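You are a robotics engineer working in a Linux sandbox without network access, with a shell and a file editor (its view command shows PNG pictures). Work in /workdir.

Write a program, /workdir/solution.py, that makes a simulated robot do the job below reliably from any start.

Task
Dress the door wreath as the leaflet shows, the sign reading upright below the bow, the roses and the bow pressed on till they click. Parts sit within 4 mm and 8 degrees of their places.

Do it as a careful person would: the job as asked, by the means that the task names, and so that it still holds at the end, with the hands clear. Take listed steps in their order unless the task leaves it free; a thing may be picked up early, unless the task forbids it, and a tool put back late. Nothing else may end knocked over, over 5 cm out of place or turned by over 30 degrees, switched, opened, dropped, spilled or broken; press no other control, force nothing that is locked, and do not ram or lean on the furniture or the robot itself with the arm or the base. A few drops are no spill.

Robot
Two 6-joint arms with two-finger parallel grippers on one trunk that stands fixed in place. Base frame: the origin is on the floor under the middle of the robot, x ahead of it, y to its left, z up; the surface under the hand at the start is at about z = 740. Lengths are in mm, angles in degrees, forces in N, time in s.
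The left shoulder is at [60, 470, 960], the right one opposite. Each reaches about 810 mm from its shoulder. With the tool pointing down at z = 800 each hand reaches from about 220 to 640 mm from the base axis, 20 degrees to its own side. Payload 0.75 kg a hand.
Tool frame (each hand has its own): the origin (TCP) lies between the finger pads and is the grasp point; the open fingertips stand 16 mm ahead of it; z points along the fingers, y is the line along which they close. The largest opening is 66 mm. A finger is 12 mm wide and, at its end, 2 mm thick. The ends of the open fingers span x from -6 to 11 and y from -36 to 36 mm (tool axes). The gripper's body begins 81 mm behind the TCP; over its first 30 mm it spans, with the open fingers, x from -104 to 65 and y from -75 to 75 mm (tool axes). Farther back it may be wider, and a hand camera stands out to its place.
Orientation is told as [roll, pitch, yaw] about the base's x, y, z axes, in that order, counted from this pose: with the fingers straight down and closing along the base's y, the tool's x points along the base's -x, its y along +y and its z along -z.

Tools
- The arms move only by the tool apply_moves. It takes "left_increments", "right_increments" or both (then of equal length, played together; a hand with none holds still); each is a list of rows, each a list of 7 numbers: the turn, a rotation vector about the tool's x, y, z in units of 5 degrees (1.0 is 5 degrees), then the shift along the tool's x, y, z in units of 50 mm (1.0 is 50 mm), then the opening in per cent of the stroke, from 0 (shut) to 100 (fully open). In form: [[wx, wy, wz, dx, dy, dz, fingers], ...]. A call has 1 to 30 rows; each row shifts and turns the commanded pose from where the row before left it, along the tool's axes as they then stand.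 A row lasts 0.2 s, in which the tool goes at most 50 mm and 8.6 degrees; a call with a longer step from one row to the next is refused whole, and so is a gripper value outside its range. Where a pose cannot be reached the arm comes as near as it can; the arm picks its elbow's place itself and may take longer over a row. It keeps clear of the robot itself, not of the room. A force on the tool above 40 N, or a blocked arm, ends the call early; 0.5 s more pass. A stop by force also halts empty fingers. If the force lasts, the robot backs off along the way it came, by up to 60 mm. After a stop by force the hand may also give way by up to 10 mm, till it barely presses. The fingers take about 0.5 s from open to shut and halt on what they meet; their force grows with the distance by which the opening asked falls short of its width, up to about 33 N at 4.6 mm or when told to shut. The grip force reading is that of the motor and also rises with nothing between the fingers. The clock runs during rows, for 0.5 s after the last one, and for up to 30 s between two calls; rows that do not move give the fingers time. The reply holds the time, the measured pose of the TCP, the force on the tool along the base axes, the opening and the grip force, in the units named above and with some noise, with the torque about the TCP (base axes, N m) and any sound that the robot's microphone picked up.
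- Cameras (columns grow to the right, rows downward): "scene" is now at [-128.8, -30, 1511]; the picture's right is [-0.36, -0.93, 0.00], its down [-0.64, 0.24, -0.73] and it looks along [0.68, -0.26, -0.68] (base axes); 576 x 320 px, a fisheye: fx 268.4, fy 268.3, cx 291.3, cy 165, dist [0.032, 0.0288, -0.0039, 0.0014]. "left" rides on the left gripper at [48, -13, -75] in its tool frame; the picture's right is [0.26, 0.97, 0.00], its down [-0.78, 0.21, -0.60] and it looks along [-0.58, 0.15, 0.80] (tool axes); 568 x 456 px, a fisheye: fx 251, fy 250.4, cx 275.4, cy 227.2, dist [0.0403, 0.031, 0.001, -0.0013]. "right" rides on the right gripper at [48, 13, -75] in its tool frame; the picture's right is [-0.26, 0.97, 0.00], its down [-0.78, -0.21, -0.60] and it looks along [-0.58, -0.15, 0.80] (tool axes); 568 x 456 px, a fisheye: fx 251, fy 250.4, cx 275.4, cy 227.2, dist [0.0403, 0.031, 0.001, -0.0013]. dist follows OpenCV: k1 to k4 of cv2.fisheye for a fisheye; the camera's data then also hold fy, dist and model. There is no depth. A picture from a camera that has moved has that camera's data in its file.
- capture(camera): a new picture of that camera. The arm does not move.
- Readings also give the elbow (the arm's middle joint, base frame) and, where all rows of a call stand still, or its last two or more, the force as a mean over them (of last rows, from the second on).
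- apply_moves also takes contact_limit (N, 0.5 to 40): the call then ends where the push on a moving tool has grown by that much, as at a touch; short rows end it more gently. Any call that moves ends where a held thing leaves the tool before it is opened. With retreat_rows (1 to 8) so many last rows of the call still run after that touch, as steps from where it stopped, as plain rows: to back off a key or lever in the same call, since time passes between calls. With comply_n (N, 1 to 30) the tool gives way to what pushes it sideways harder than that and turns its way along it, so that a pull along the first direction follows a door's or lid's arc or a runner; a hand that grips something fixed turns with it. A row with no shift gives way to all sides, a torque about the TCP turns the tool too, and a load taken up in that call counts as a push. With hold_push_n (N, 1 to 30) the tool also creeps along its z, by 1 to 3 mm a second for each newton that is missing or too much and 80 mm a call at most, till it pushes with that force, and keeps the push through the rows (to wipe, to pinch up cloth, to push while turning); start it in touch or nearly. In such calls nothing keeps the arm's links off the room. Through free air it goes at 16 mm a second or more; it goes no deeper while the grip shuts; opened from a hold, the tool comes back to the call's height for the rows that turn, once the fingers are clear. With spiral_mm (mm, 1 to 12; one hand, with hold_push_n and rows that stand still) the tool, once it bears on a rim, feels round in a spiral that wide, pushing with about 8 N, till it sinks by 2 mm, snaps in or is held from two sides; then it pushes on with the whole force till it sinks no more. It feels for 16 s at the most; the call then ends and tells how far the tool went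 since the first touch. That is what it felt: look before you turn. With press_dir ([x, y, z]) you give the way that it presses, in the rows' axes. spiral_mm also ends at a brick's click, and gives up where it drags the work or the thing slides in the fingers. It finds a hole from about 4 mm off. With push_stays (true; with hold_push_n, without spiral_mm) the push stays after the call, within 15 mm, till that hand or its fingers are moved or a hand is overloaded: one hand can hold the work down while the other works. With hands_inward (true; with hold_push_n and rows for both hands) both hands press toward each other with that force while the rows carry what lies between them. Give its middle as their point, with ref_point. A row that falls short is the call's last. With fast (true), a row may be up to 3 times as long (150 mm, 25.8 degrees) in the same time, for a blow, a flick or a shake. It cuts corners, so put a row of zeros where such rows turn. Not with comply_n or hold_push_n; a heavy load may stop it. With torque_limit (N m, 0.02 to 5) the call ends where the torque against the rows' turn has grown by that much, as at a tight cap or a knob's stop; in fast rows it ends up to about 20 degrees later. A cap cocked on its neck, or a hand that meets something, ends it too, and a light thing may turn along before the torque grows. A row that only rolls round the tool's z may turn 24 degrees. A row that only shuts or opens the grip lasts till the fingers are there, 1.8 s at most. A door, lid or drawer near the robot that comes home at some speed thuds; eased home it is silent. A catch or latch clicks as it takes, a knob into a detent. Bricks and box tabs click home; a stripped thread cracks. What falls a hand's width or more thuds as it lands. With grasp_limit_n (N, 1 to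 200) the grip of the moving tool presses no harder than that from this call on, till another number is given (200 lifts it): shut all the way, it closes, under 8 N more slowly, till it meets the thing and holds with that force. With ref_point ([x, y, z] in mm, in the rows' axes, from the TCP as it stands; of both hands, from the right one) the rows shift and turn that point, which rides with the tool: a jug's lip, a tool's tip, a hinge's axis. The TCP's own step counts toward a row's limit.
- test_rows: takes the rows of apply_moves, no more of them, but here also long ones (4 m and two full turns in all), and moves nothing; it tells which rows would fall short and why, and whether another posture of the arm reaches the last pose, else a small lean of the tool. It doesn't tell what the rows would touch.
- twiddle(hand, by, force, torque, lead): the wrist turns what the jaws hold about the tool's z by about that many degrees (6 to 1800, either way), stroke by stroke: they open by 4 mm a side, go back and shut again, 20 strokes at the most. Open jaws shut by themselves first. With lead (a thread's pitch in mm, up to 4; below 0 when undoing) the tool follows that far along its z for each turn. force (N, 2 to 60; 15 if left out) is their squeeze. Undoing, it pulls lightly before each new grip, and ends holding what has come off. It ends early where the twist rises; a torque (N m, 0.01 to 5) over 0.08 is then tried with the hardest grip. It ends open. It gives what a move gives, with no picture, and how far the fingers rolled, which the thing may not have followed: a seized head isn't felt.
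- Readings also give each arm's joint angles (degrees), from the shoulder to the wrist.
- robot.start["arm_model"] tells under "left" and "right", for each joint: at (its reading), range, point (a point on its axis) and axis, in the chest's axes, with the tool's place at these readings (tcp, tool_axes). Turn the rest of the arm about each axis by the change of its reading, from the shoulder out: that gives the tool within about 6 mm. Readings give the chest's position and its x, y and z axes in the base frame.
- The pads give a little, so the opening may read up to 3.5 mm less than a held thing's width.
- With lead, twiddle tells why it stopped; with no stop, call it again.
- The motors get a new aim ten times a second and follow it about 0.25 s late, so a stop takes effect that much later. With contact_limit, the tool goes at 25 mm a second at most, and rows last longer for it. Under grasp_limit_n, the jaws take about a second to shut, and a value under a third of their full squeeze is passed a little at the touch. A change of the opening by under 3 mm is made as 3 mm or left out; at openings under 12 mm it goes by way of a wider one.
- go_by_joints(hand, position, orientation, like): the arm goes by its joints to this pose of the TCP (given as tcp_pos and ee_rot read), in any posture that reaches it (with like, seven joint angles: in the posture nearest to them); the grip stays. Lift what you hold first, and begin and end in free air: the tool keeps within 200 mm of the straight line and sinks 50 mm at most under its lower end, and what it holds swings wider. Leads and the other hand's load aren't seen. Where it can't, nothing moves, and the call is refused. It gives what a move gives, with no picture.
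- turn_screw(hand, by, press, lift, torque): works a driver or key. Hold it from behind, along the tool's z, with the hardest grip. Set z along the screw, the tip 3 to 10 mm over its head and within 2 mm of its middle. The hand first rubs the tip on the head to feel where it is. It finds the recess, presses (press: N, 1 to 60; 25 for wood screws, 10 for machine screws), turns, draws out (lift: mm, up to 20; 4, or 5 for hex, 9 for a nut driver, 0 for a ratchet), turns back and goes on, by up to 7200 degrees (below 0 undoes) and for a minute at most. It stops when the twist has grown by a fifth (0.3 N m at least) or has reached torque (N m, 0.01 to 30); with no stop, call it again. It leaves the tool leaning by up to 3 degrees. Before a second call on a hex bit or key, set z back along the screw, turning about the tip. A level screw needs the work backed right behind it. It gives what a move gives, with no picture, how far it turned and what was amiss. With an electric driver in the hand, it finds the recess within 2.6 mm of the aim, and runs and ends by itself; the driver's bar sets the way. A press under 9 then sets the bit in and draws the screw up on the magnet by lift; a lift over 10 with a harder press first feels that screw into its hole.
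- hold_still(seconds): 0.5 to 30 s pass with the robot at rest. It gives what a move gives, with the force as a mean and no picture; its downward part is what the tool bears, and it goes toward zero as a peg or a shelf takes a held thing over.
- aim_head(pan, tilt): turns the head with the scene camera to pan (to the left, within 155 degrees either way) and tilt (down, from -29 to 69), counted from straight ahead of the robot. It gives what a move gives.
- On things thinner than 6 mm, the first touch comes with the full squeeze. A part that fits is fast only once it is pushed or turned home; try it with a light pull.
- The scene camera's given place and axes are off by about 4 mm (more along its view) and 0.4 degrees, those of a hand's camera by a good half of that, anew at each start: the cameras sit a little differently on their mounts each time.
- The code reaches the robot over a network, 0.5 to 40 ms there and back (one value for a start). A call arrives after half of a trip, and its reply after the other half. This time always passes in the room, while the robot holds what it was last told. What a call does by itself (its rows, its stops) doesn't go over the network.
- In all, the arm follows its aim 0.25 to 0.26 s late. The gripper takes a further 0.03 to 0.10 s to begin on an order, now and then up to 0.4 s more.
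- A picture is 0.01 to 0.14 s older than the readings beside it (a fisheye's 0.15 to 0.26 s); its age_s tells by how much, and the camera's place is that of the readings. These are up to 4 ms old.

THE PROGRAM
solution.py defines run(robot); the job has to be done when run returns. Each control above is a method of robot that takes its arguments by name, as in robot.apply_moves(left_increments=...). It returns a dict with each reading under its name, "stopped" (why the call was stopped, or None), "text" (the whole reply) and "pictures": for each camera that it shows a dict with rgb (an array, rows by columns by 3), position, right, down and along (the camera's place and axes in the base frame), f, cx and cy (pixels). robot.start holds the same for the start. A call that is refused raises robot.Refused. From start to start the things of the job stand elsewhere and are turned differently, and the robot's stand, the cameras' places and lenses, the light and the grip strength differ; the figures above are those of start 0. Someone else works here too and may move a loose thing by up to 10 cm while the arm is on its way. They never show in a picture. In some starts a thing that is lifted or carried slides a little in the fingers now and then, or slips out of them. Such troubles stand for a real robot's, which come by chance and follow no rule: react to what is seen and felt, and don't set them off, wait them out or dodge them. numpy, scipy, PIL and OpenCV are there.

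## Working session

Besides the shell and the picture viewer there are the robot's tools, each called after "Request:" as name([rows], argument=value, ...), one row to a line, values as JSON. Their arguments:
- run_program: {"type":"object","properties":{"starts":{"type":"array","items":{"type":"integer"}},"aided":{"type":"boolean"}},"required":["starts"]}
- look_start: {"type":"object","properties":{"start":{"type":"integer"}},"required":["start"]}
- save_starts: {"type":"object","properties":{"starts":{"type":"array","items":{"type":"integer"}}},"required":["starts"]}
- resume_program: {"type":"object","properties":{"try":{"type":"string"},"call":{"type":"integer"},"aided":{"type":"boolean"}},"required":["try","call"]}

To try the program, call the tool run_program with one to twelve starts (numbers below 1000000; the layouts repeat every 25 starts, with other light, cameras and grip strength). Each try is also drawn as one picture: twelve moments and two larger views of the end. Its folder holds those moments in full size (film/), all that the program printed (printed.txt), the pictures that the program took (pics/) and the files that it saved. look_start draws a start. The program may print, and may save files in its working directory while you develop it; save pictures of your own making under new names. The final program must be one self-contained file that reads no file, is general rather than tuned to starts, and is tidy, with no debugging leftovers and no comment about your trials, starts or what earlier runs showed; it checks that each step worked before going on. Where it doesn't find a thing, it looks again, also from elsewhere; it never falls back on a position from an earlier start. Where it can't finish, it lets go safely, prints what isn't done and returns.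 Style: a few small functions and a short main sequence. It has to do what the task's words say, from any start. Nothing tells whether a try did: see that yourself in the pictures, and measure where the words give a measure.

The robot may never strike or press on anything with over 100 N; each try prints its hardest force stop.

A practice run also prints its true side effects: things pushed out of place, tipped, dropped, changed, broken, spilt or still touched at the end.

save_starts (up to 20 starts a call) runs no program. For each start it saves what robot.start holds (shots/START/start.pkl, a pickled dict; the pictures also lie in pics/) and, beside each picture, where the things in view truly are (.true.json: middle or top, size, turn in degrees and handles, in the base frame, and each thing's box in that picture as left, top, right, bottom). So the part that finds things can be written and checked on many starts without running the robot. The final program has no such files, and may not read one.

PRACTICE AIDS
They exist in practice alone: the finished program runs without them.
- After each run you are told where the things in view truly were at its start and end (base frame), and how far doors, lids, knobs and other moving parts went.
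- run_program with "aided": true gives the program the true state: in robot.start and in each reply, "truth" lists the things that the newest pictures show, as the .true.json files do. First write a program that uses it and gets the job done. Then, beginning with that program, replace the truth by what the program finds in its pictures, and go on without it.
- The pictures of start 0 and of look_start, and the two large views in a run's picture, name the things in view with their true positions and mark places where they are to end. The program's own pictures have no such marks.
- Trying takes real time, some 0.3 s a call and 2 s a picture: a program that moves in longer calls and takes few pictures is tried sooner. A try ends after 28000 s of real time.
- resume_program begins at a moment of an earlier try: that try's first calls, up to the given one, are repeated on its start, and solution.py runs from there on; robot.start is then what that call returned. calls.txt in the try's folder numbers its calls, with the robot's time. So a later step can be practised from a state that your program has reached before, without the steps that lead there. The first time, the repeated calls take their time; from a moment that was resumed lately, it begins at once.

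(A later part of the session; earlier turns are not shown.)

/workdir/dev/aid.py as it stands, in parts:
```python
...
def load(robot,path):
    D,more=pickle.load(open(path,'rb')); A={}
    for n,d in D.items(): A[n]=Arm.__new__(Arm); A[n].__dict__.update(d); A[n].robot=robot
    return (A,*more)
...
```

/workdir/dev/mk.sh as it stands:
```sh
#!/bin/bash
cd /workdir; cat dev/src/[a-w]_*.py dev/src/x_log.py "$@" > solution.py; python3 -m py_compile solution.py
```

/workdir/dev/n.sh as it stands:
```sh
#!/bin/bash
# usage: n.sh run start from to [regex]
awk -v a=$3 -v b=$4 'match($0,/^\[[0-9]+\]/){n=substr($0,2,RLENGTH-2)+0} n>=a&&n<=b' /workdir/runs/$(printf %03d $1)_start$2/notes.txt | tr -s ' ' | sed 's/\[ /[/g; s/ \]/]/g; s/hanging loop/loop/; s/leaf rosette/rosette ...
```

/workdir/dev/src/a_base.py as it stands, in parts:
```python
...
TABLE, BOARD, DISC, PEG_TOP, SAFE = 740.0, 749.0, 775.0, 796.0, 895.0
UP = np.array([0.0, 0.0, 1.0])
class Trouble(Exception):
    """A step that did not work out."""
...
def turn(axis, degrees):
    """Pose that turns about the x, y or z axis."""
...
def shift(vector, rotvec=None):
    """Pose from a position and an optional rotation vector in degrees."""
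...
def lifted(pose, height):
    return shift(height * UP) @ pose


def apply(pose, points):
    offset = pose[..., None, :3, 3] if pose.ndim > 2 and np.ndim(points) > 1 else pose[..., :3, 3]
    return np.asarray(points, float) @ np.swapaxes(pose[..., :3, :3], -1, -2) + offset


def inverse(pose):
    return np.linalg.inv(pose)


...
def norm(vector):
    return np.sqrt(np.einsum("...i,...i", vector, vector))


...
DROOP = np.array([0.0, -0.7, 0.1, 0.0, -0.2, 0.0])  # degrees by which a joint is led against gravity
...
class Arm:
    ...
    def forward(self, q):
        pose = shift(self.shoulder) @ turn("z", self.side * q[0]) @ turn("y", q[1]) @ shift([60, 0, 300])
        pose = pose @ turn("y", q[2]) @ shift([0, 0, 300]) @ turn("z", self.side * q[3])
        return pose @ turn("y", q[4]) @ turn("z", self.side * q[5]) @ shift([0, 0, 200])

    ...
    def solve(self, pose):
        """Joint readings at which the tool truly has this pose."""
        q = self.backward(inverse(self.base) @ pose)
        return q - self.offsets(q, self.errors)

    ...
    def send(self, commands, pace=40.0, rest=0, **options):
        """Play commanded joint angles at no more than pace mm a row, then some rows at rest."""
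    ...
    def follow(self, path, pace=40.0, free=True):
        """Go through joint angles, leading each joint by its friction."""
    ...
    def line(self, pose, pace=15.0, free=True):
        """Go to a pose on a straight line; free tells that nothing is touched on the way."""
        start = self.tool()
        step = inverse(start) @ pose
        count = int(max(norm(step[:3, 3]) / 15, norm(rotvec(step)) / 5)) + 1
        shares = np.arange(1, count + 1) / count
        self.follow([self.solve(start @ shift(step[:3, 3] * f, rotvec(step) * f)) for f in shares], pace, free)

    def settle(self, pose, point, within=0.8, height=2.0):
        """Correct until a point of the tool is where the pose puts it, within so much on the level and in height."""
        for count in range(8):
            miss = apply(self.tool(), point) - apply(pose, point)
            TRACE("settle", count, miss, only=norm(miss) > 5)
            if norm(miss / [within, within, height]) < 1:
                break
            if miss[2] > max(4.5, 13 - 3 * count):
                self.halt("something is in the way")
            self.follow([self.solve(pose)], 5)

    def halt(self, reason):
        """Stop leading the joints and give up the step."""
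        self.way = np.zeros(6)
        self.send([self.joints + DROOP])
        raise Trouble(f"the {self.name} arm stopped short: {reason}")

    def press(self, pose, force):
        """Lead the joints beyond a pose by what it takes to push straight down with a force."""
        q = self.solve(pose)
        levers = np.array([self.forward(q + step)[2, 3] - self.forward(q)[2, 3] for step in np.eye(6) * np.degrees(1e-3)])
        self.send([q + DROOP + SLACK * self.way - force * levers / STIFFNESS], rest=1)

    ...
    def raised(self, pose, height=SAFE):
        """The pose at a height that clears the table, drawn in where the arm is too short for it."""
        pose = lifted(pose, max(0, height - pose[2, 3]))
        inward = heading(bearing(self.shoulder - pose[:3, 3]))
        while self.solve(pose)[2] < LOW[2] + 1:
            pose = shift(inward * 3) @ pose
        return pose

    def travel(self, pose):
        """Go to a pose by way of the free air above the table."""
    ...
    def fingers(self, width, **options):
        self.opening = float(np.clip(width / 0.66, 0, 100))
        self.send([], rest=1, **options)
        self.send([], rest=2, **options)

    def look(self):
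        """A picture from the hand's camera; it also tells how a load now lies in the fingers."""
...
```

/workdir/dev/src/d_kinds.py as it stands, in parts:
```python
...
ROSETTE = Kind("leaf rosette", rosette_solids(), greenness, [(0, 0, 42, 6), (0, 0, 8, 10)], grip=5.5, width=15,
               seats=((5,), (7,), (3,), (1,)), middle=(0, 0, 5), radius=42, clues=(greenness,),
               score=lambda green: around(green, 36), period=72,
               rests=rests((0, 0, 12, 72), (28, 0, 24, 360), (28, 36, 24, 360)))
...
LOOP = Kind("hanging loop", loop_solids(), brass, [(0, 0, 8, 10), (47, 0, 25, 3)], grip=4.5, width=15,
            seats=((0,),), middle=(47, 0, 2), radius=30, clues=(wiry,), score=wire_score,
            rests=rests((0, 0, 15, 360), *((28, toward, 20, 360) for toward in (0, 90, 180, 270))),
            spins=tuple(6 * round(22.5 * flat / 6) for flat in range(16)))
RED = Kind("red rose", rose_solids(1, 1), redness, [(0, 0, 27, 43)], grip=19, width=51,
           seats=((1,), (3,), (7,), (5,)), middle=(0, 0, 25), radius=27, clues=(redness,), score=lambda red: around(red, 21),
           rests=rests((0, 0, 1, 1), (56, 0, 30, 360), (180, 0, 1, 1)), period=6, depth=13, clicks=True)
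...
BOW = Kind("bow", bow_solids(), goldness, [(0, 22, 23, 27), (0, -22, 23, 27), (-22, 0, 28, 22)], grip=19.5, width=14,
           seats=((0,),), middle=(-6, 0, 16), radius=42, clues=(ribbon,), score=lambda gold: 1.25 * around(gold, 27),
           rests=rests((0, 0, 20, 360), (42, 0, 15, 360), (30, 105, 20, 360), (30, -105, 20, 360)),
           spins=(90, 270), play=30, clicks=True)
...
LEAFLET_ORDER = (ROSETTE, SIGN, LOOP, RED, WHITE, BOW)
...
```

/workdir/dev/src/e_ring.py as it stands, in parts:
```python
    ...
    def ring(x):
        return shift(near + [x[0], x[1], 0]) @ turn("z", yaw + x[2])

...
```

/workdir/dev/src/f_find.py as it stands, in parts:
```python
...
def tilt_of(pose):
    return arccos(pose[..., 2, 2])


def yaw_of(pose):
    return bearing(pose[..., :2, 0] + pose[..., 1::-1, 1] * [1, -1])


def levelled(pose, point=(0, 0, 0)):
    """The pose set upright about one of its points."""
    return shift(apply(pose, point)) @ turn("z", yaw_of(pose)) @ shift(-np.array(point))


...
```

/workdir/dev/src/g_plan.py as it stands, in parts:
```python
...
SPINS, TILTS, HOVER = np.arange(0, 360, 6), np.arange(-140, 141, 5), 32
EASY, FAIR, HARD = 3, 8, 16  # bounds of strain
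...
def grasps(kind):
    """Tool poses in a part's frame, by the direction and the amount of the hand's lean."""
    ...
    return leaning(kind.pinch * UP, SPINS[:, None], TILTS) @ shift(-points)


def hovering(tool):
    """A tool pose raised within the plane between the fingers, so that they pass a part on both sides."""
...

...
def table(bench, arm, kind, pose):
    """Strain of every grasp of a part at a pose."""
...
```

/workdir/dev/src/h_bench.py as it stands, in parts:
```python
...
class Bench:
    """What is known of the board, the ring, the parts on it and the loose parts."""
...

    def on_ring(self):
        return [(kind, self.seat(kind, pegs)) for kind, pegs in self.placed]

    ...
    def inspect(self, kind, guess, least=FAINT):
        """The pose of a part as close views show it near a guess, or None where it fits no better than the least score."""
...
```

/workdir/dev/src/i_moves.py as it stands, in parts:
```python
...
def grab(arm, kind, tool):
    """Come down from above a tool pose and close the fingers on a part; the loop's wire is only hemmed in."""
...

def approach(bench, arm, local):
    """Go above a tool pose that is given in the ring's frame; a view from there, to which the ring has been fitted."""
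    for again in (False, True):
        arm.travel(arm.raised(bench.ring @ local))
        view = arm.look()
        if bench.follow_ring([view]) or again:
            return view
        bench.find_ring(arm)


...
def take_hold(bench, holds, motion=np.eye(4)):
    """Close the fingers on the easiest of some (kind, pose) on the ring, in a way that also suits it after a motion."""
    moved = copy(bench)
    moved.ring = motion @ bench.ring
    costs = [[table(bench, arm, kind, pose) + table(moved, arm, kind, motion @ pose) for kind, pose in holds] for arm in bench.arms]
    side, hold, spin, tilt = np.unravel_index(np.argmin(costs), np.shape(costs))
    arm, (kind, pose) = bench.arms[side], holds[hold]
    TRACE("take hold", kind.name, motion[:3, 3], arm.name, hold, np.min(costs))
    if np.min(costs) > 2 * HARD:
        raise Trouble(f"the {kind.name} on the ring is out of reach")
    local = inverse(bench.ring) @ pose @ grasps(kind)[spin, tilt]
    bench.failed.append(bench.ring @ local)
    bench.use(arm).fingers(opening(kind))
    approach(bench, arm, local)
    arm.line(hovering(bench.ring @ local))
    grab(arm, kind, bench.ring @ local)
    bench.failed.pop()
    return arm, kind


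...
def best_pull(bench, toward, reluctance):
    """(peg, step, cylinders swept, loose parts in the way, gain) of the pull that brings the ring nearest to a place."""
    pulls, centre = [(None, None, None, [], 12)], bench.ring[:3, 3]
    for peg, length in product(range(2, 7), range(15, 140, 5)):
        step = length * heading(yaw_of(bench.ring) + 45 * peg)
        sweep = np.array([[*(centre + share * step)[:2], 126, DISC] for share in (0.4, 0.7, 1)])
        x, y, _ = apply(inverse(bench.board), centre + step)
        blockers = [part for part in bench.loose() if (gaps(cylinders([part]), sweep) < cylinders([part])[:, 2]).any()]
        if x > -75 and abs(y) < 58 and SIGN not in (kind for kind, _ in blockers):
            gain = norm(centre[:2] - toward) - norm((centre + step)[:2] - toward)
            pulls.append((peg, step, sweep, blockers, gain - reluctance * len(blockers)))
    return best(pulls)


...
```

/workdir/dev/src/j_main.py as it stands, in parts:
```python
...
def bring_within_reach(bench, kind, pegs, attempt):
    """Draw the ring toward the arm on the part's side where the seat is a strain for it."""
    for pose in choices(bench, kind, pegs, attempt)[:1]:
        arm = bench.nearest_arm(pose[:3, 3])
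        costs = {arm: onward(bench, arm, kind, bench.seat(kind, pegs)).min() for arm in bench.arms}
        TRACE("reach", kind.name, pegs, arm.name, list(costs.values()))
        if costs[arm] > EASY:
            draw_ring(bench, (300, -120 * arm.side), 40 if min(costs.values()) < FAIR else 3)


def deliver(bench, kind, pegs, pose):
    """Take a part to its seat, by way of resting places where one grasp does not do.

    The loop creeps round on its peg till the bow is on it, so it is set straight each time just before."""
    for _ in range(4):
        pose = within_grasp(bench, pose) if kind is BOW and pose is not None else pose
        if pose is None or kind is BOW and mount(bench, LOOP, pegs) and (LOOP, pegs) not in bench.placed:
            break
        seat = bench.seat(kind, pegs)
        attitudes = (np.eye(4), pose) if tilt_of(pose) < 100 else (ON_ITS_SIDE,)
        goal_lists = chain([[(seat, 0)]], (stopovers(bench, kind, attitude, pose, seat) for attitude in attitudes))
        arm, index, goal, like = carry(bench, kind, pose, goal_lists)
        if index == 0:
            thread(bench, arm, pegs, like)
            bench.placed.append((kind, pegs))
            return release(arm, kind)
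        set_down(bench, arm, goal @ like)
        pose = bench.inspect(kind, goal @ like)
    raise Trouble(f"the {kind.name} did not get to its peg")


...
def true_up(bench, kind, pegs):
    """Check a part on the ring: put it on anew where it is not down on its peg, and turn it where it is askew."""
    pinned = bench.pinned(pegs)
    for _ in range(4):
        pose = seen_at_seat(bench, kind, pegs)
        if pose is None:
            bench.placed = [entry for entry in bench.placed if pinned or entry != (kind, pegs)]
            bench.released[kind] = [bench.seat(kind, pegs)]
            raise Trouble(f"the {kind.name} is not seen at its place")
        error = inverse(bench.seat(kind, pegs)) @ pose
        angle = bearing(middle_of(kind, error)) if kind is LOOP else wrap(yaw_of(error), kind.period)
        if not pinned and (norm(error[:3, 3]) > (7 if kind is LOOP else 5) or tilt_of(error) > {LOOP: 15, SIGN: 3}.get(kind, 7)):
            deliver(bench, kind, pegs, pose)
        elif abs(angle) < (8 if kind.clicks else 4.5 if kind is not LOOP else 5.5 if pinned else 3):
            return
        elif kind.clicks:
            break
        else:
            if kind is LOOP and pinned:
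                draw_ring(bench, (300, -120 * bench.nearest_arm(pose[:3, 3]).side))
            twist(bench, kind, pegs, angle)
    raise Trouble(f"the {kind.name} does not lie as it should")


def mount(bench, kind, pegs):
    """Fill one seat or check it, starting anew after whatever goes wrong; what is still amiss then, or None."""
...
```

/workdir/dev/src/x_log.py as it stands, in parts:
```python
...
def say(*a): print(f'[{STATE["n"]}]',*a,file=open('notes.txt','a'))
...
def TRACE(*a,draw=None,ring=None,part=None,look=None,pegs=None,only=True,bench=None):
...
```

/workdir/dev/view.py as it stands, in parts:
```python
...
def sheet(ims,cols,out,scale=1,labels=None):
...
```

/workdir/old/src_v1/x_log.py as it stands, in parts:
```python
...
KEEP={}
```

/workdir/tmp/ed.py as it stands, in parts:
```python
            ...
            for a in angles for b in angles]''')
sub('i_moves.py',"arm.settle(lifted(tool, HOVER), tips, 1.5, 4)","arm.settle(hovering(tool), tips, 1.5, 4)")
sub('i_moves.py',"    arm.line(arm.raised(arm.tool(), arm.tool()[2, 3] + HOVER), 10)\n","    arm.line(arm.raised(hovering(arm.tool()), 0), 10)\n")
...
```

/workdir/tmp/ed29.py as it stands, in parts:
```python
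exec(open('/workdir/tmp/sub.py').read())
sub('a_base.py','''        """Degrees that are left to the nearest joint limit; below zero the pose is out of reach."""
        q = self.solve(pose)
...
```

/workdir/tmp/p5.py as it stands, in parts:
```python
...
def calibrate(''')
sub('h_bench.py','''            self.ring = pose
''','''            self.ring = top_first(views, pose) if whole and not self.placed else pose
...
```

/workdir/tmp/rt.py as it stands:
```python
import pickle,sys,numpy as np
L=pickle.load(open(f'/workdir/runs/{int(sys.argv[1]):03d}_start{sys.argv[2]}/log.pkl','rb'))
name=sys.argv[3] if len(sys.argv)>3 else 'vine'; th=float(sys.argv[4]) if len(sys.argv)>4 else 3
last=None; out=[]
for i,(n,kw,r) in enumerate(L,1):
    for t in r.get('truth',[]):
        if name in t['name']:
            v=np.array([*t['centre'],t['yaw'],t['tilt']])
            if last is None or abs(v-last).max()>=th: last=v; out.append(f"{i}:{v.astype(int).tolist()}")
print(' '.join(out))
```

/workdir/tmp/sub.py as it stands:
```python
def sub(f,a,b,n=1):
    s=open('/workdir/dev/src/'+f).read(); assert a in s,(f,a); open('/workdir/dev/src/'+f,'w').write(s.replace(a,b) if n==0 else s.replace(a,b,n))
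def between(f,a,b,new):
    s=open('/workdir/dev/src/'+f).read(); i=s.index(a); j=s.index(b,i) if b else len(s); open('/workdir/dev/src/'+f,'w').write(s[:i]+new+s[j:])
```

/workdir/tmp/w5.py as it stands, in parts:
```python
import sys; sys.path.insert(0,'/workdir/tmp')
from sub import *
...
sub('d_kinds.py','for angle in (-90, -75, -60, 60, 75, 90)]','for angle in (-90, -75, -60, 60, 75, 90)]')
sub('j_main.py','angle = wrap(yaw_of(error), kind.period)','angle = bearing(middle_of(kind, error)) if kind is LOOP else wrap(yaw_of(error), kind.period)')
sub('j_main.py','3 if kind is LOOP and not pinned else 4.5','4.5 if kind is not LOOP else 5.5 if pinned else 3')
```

```bash
cd /workdir; cat > tmp/w6.py <<'E'
import sys; sys.path.insert(0,'/workdir/tmp')
from sub import *
between('a_base.py','    def settle(self','    def press(self','''    def settle(self, pose, point, within=0.8, height=2.0):
        """Correct until a point of the tool is where the pose puts it, within so much on the level and in height.

        Where the corrections pile up, the hand touches something, and they are taken back."""
        total = np.zeros(3)
        for count in range(8):
            miss = apply(self.tool(), point) - apply(pose, point)
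            TRACE("settle", count, miss, only=norm(miss) > 5)
            if norm(miss / [within, within, height]) < 1:
                return
            total += miss
            if norm(total) > 18:
                TRACE("ease", count, miss, total)
                self.sent, self.way = shift(-0.6 * total) @ self.sent, np.zeros(6)
                self.send([self.joints + DROOP])
                if norm(miss) > 4.5:
                    raise Trouble(f"something is in the way of the {self.name} hand")
                return
            self.follow([self.solve(pose)], 5)

''')
sub('i_moves.py','''    approach(bench, arm, local)
    arm.line(hovering(bench.ring @ local))
''','''    approach(bench, arm, local)
    if norm((bench.ring - planned)[:3, 3]) > 12:
        raise Trouble("the ring has been moved")
    arm.line(hovering(bench.ring @ local))
''')
sub('i_moves.py','''    local = inverse(bench.ring) @ pose @ grasps(kind)[spin, tilt]
''','''    planned, local = bench.ring, inverse(bench.ring) @ pose @ grasps(kind)[spin, tilt]
''')
sub('i_moves.py','for peg, length in product(range(2, 7), range(15, 140, 5)):','for peg, length in product(range(8), range(15, 140, 5)):')
sub('i_moves.py','gain = norm(centre[:2] - toward) - norm((centre + step)[:2] - toward)','gain = norm(centre[:2] - toward) - norm((centre + step)[:2] - toward) + 300 * bench.overhangs()')
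sub('h_bench.py','''    def on_ring(self):''','''    def overhangs(self):
        """Whether the ring lies so far over the board's near edge that a press would tip it."""
        return (inverse(self.board) @ self.ring)[0, 3] < -92

    def on_ring(self):''')
sub('j_main.py','if costs[arm] > EASY:','if costs[arm] > EASY or bench.overhangs():')
sub('j_main.py','''    The loop creeps round on its peg till the bow is on it, so it is set straight each time just before."""
''','''    A part creeps round on its peg till another is on it, so it is set straight each time just before."""
    beneath = {BOW: LOOP, RED: ROSETTE}.get(kind)
''')
sub('j_main.py','kind is BOW and mount(bench, LOOP, pegs) and (LOOP, pegs) not in bench.placed','beneath and mount(bench, beneath, pegs) and (beneath, pegs) not in bench.placed')
sub('j_main.py','4.5 if kind is not LOOP else 5.5 if pinned else 3','6.5 if pinned else 3.5')
E
python3 tmp/w6.py
cat > dev/res.py <<'E'


def resumed(robot, run, board, ring, placed):
    """A bench for a resumed try."""
    reply = robot.hold_still(seconds=0.5)
    pics = {n: robot.capture(camera=n)["pictures"][n] for n in ("right", "left")}
    robot.start = {**reply, "pictures": pics}
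    bench = Bench(robot)
    TRACE("bench", bench=bench)
    for arm in bench.arms:
        arm.errors, arm.base, arm.mount = pickle.load(open(f'/workdir/runs/{run}/cal.pkl', 'rb'))[arm.name]
        arm.opening = min(100, arm.width / 0.66)
        arm.sent = arm.forward(arm.joints + DROOP)
    bench.board = shift([*board[:2], BOARD]) @ turn("z", board[2])
    bench.ring = shift([*ring[:2], DISC]) @ turn("z", ring[2])
    bench.placed = placed
    return bench


def truly(name, near=None):
    return [(t['centre'], t['yaw'], t['tilt']) for t in STATE['truth'] if name in t['name']]
ALL = [(k, p) for k in LEAFLET_ORDER for p in k.seats]
E
cat > dev/e18.py <<'E'


def main(robot):
    KEEP['limit'] = 400
    bench = resumed(robot, '037_start12', (504.2, -9.9, -0.97), (437, -6, 1.0), ALL[:-1])
    pose = bench.inspect(BOW, shift([756, -316, 742]))
    for x, width in ((-33, 44), (-25, 36)):
        frame = shift([x, 0, 0])
        tails = replace(BOW, solids=[apply(inverse(frame), s) for s in BOW.solids], middle=apply(inverse(frame), BOW.middle), bulk=[(-x, 0, 43, 27)], grip=6, width=width, spins=(0, 180), play=0)
        arm = bench.arms[0]
        cost = table(bench, arm, tails, pose @ frame)
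        i, j = np.unravel_index(cost.argmin(), cost.shape)
        say('cost', cost.min(), SPINS[i], TILTS[j])
        tool = pose @ frame @ grasps(tails)[i, j]
        arm.fingers(66)
        arm.travel(hovering(tool))
        try:
            grab(arm, tails, tool)
        except Trouble as t:
            say(t)
        arm.look(); say(truly('bow'), arm.width)
        arm.line(lifted(arm.tool(), 30), 10, free=False)
        arm.look(); say(truly('bow'), arm.width)
        arm.line(shift([-15, 0, -30]) @ arm.tool(), 10, free=False)
        arm.fingers(66)
        arm.line(arm.raised(hovering(arm.tool()), 0), 10)
        pose = bench.inspect(BOW, pose)
E
dev/mk.sh dev/res.py dev/e18.py; W=120 dev/n.sh 37 12 1480 1520 ring
```

```text
[1492] ring 0.57 [437.8 -5.6 775.1] 1.4 [0.1 1.2 1] ringerr [-5.2 3.4] 0.4 #207
[1516] ring 0.54 [437.2 -5.8 775.7] 1.2 [-0.6 -0.1 0.6] ringerr [-5.8 3.2] 0.2 #211
[1516] check loop 0.46 [-1.7 -1 4.5] 10.7 -1.2 ringerr [-5.8 3.2] 0.2 parterr [-7 2.3 15.1] T 8 yaw 0 #214
```

Request:
resume_program(try="037_start12", call=1505, aided=true)

```text
start 12: the program ran to its end; ended at 2119 s after 79 calls; force stops 0; side effects: none; picture: runs/038_start12/film.png
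truly, at the start (base frame, mm): vine ring middle [503.0, -13.0, 772.0], turned -91.0 degrees; leaf rosette middle [685.0, 338.0, 754.0], turned 112.0 degrees; leaf rosette middle [633.0, 196.0, 754.0], turned -66.0 degrees; leaf rosette middle [532.0, 352.0, 754.0], turned 177.0 degrees; leaf rosette middle [480.0, 222.0, 754.0], turned -102.0 degrees; welcome sign middle [397.0, 254.0, 761.0], turned -91.0 degrees; hanging loop middle [605.0, -220.0, 754.0], turned 114.0 degrees; red rose head middle [332.0, -138.0, 771.0], turned -165.0 degrees; red rose head middle [458.0, -287.0, 771.0], turned -91.0 degrees; red rose head middle [590.0, -323.0, 771.0], turned 59.0 degrees; red rose head middle [539.0, -508.0, 762.0], turned -137.0 degrees; white rose head middle [309.0, 118.0, 760.0], turned -7.0 degrees; white rose head middle [505.0, -178.0, 769.0], turned 84.0 degrees; white rose head middle [386.0, -464.0, 760.0], turned -153.0 degrees; gold bow middle [747.0, -318.0, 754.0], turned -95.0 degrees; wreath board middle [508.0, -13.0, 749.0], turned -91.0 degrees
truly, at the end (base frame, mm): vine ring middle [443.0, -9.0, 772.0], turned -89.0 degrees; leaf rosette middle [515.0, 66.0, 780.0], turned 54.0 degrees; leaf rosette middle [512.0, -80.0, 780.0], turned -162.0 degrees; leaf rosette middle [368.0, 63.0, 780.0], turned 127.0 degrees; leaf rosette middle [374.0, -86.0, 780.0], turned -90.0 degrees; welcome sign middle [442.0, -9.0, 777.0], turned -89.0 degrees; hanging loop middle [574.0, -7.0, 777.0], turned -90.0 degrees; red rose head middle [512.0, 63.0, 808.0], turned -70.0 degrees; red rose head middle [370.0, 60.0, 808.0], turned -130.0 degrees; red rose head middle [515.0, -78.0, 808.0], turned 112.0 degrees; red rose head middle [374.0,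 -82.0, 808.0], turned -80.0 degrees; white rose head middle [343.0, -12.0, 807.0], turned -10.0 degrees; white rose head middle [445.0, -109.0, 807.0], turned 96.0 degrees; white rose head middle [440.0, 91.0, 807.0], turned -15.0 degrees; gold bow middle [788.0, -331.0, 757.0], turned -130.0 degrees; folded pink t-shirt middle [495.0, 525.0, 771.0], turned -89.0 degrees
```

```bash
cd /workdir; W=200 dev/n.sh 38 12 0 400; python3 tmp/rt.py 38 12 bow 2; ls runs/038_start12 runs/038_start12/pics | head -60
```

```text
[3] bench
[15] inspect bow 0.53 [757 -316.2 742.8] 0 -5 parterr [-1.9 2.8 2.8] T 0 yaw 0 #3
[15] cost 5.038150172717873 0 40
[19] settle 0 [0.8 1.4 5.1]
[25] grab bow 0.0 [0.6 0.7 2.7] [18 60.2 56 -31.6 27.7 42.7]
[25] the fingers did not close on the bow as they should
[27] [([745.0, -316.0, 754.0], -102.0, 0)] 0.0
[30] [([745.0, -316.0, 754.0], -102.0, 0)] 0.0
[46] inspect bow 0.53 [755.9 -316.5 743.4] 0 0 parterr [-2.1 2.5 3.4] T 0 yaw 0 #6
[46] cost 5.2580601885424345 0 40
[50] settle 0 [2.8 1.2 7.4]
[57] grab bow 0.0 [-0.1 0.8 -0] [16.7 61 54.8 -25.7 26.1 33.3]
[57] the fingers did not close on the bow as they should
[59] [([788.0, -331.0, 757.0], -130.0, 22)] 0.0
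[62] [([788.0, -331.0, 757.0], -130.0, 22)] 0.0
[79] inspect bow 0.53 [794.8 -331.5 746.1] 23 -38 parterr [-2.3 7.2 21.1] T 22 yaw 2 #9
[79] real time 50.845048904418945 cpu 14.325851642 pictures 15
1:[747, -318, 754, -95, 0] 24:[745, -316, 754, -102, 1] 32:[747, -321, 755, -91, 6] 33:[746, -319, 754, -90, 0] 55:[748, -320, 755, -90, 2] 56:[787, -331, 757, -130, 22]
runs/038_start12:
cal.pkl
calls.txt
draw
film
film.png
log.pkl
notes.txt
pics
printed.txt
solution.py

runs/038_start12/pics:
1574_right.json
1574_right.png
1576_right.json
1576_right.png
1577_left.json
1577_left.png
1581_right.json
1581_right.png
1586_right.json
1586_right.png
1589_right.json
1589_right.png
1601_right.json
1601_right.png
1604_right.json
1604_right.png
1614_right.json
1614_right.png
1618_right.json
1618_right.png
1621_right.json
1621_right.png
1634_right.json
1634_right.png
1637_right.json
1637_right.png
1646_right.json
1646_right.png
1651_right.json
1651_right.png
1654_right.json
1654_right.png
```

```bash
cd /workdir; cat > tmp/w7.py <<'E'
import sys,cv2; sys.path.insert(0,'/workdir/dev')
from view import sheet
ims=[cv2.resize(cv2.imread(f'/workdir/runs/038_start12/pics/{n}_right.png')[130:400,120:440,::-1],None,fx=1.8,fy=1.8,interpolation=cv2.INTER_CUBIC) for n in (1589,1601,1604,1621,1634,1654)]
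sheet(ims,3,'/workdir/tmp/a.png')
E
python3 tmp/w7.py
```

```text
(no output)
```

View /workdir/tmp/a.png

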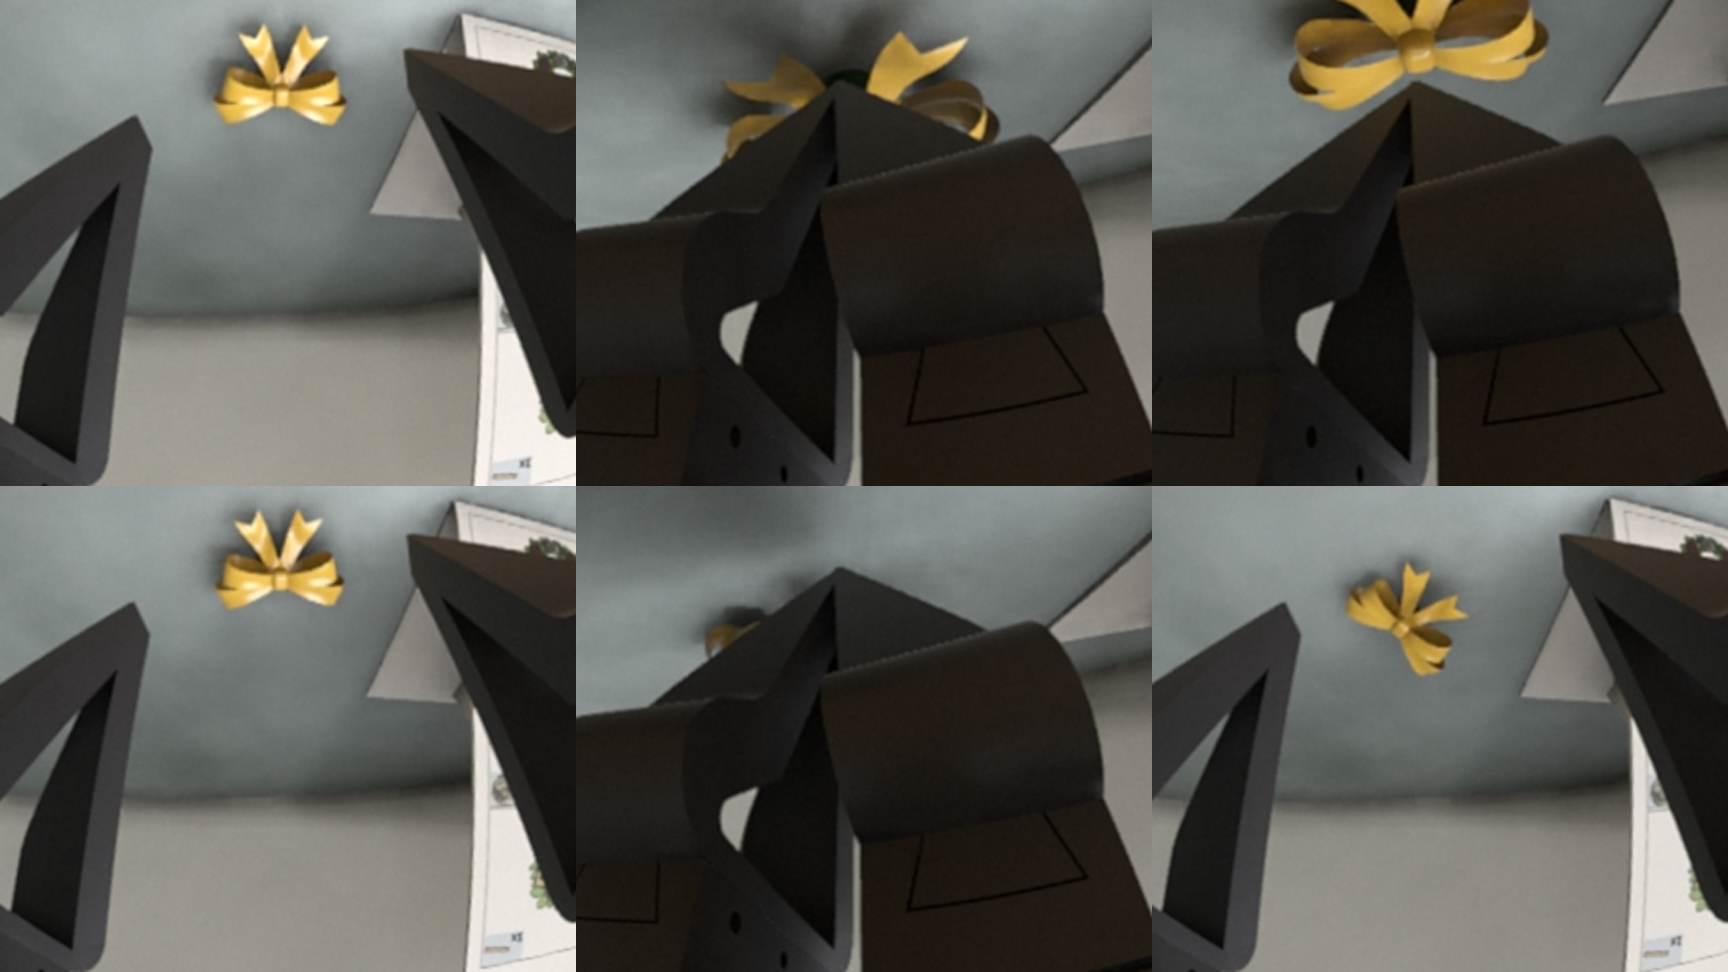

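```bash
cd /workdir; cat > dev/e19.py <<'E'


def main(robot):
    KEEP['limit'] = 500
    bench = resumed(robot, '037_start12', (504.2, -9.9, -0.97), (437, -6, 1.0), ALL[:-1])
    pose = bench.inspect(BOW, shift([756, -316, 742]))
    arm = bench.arms[0]
    home = pose
    for b, a, z in ((-45, 0, 17), (45, 0, 17), (-55, 0, 17), (-45, 0, 19.5), (55, 0, 15), (-40, 0, 13)):
        aim = levelled(pose) @ turn('z', b) @ shift((z - 19.5) * UP)
        cost = table(bench, arm, BOW, aim)
        i, j = np.unravel_index(cost.argmin(), cost.shape)
        say('cost', b, cost.min(), SPINS[i], TILTS[j])
        if cost.min() == np.inf: continue
        tool = aim @ grasps(BOW)[i, j]
        arm.fingers(66)
        arm.travel(hovering(tool))
        try:
            grab(arm, BOW, tool)
        except Trouble as t:
            say(t)
        arm.look(); say(truly('bow'), arm.width, 'want', yaw_of(aim) - 90)
        arm.line(lifted(arm.tool(), 12), 10, free=False)
        arm.look(); say(truly('bow'), arm.width)
        # put it back as it was, as far as the arm can
        arm.line(lifted(arm.tool(), -12), 10, free=False)
        arm.fingers(66)
        arm.line(arm.raised(hovering(arm.tool()), 0), 10)
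        pose = bench.inspect(BOW, pose)
        if pose is None or tilt_of(pose) > 10: break
E
dev/mk.sh dev/res.py dev/e19.py
```

```text
(no output)
```

Request:
resume_program(try="037_start12", call=1505, aided=true)

```text
start 12: the program ran to its end; ended at 2076 s after 48 calls; force stops 0; side effects: none; picture: runs/039_start12/film.png
truly, at the start (base frame, mm): vine ring middle [503.0, -13.0, 772.0], turned -91.0 degrees; leaf rosette middle [685.0, 338.0, 754.0], turned 112.0 degrees; leaf rosette middle [633.0, 196.0, 754.0], turned -66.0 degrees; leaf rosette middle [532.0, 352.0, 754.0], turned 177.0 degrees; leaf rosette middle [480.0, 222.0, 754.0], turned -102.0 degrees; welcome sign middle [397.0, 254.0, 761.0], turned -91.0 degrees; hanging loop middle [605.0, -220.0, 754.0], turned 114.0 degrees; red rose head middle [332.0, -138.0, 771.0], turned -165.0 degrees; red rose head middle [458.0, -287.0, 771.0], turned -91.0 degrees; red rose head middle [590.0, -323.0, 771.0], turned 59.0 degrees; red rose head middle [539.0, -508.0, 762.0], turned -137.0 degrees; white rose head middle [309.0, 118.0, 760.0], turned -7.0 degrees; white rose head middle [505.0, -178.0, 769.0], turned 84.0 degrees; white rose head middle [386.0, -464.0, 760.0], turned -153.0 degrees; gold bow middle [747.0, -318.0, 754.0], turned -95.0 degrees; wreath board middle [508.0, -13.0, 749.0], turned -91.0 degrees
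truly, at the end (base frame, mm): vine ring middle [443.0, -9.0, 772.0], turned -89.0 degrees; leaf rosette middle [515.0, 66.0, 780.0], turned 54.0 degrees; leaf rosette middle [512.0, -80.0, 780.0], turned -162.0 degrees; leaf rosette middle [368.0, 63.0, 780.0], turned 127.0 degrees; leaf rosette middle [374.0, -86.0, 780.0], turned -90.0 degrees; welcome sign middle [442.0, -9.0, 777.0], turned -89.0 degrees; hanging loop middle [574.0, -7.0, 777.0], turned -90.0 degrees; red rose head middle [512.0, 63.0, 808.0], turned -70.0 degrees; red rose head middle [370.0, 60.0, 808.0], turned -130.0 degrees; red rose head middle [515.0, -78.0, 808.0], turned 112.0 degrees; red rose head middle [374.0, -82.0, 808.0], turned -80.0 degrees; white rose head middle [343.0, -12.0, 807.0], turned -10.0 degrees; white rose head middle [445.0, -109.0, 807.0], turned 96.0 degrees; white rose head middle [440.0, 91.0, 807.0], turned -15.0 degrees; gold bow middle [766.0, -309.0, 764.0], turned -155.0 degrees; folded pink t-shirt middle [495.0, 525.0, 771.0], turned -89.0 degrees
```

```bash
cd /workdir; W=200 dev/n.sh 39 12 0 500; python3 tmp/rt.py 39 12 bow 2
```

```text
[3] bench
[15] inspect bow 0.54 [757 -316.3 742.8] 0 -5 parterr [-1.9 2.8 2.8] T 0 yaw 0 #3
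[15] cost -45 9.574133428056054 90 55
[27] grab bow 0.0 [3.8 -3 9.7] [4.6 65.5 50.3 63.9 30 -85.5]
[27] the fingers did not close on the bow as they should
[29] [([766.0, -308.0, 764.0], -154.0, 48)] 0.0 want -139.63483117553073
[32] [([766.0, -308.0, 764.0], -154.0, 48)] 0.0
[48] inspect bow 0.38 [762.8 -305.4 747.1] 46 -66 parterr [-8.2 14.5 17.1] T 48 yaw -1 #6
[48] real time 47.073657274246216 cpu 24.578624759 pictures 10
1:[747, -318, 754, -95, 0] 22:[747, -316, 754, -96, 0] 26:[766, -308, 764, -154, 48] 34:[762, -305, 762, -155, 36] 36:[766, -309, 764, -155, 48]
```

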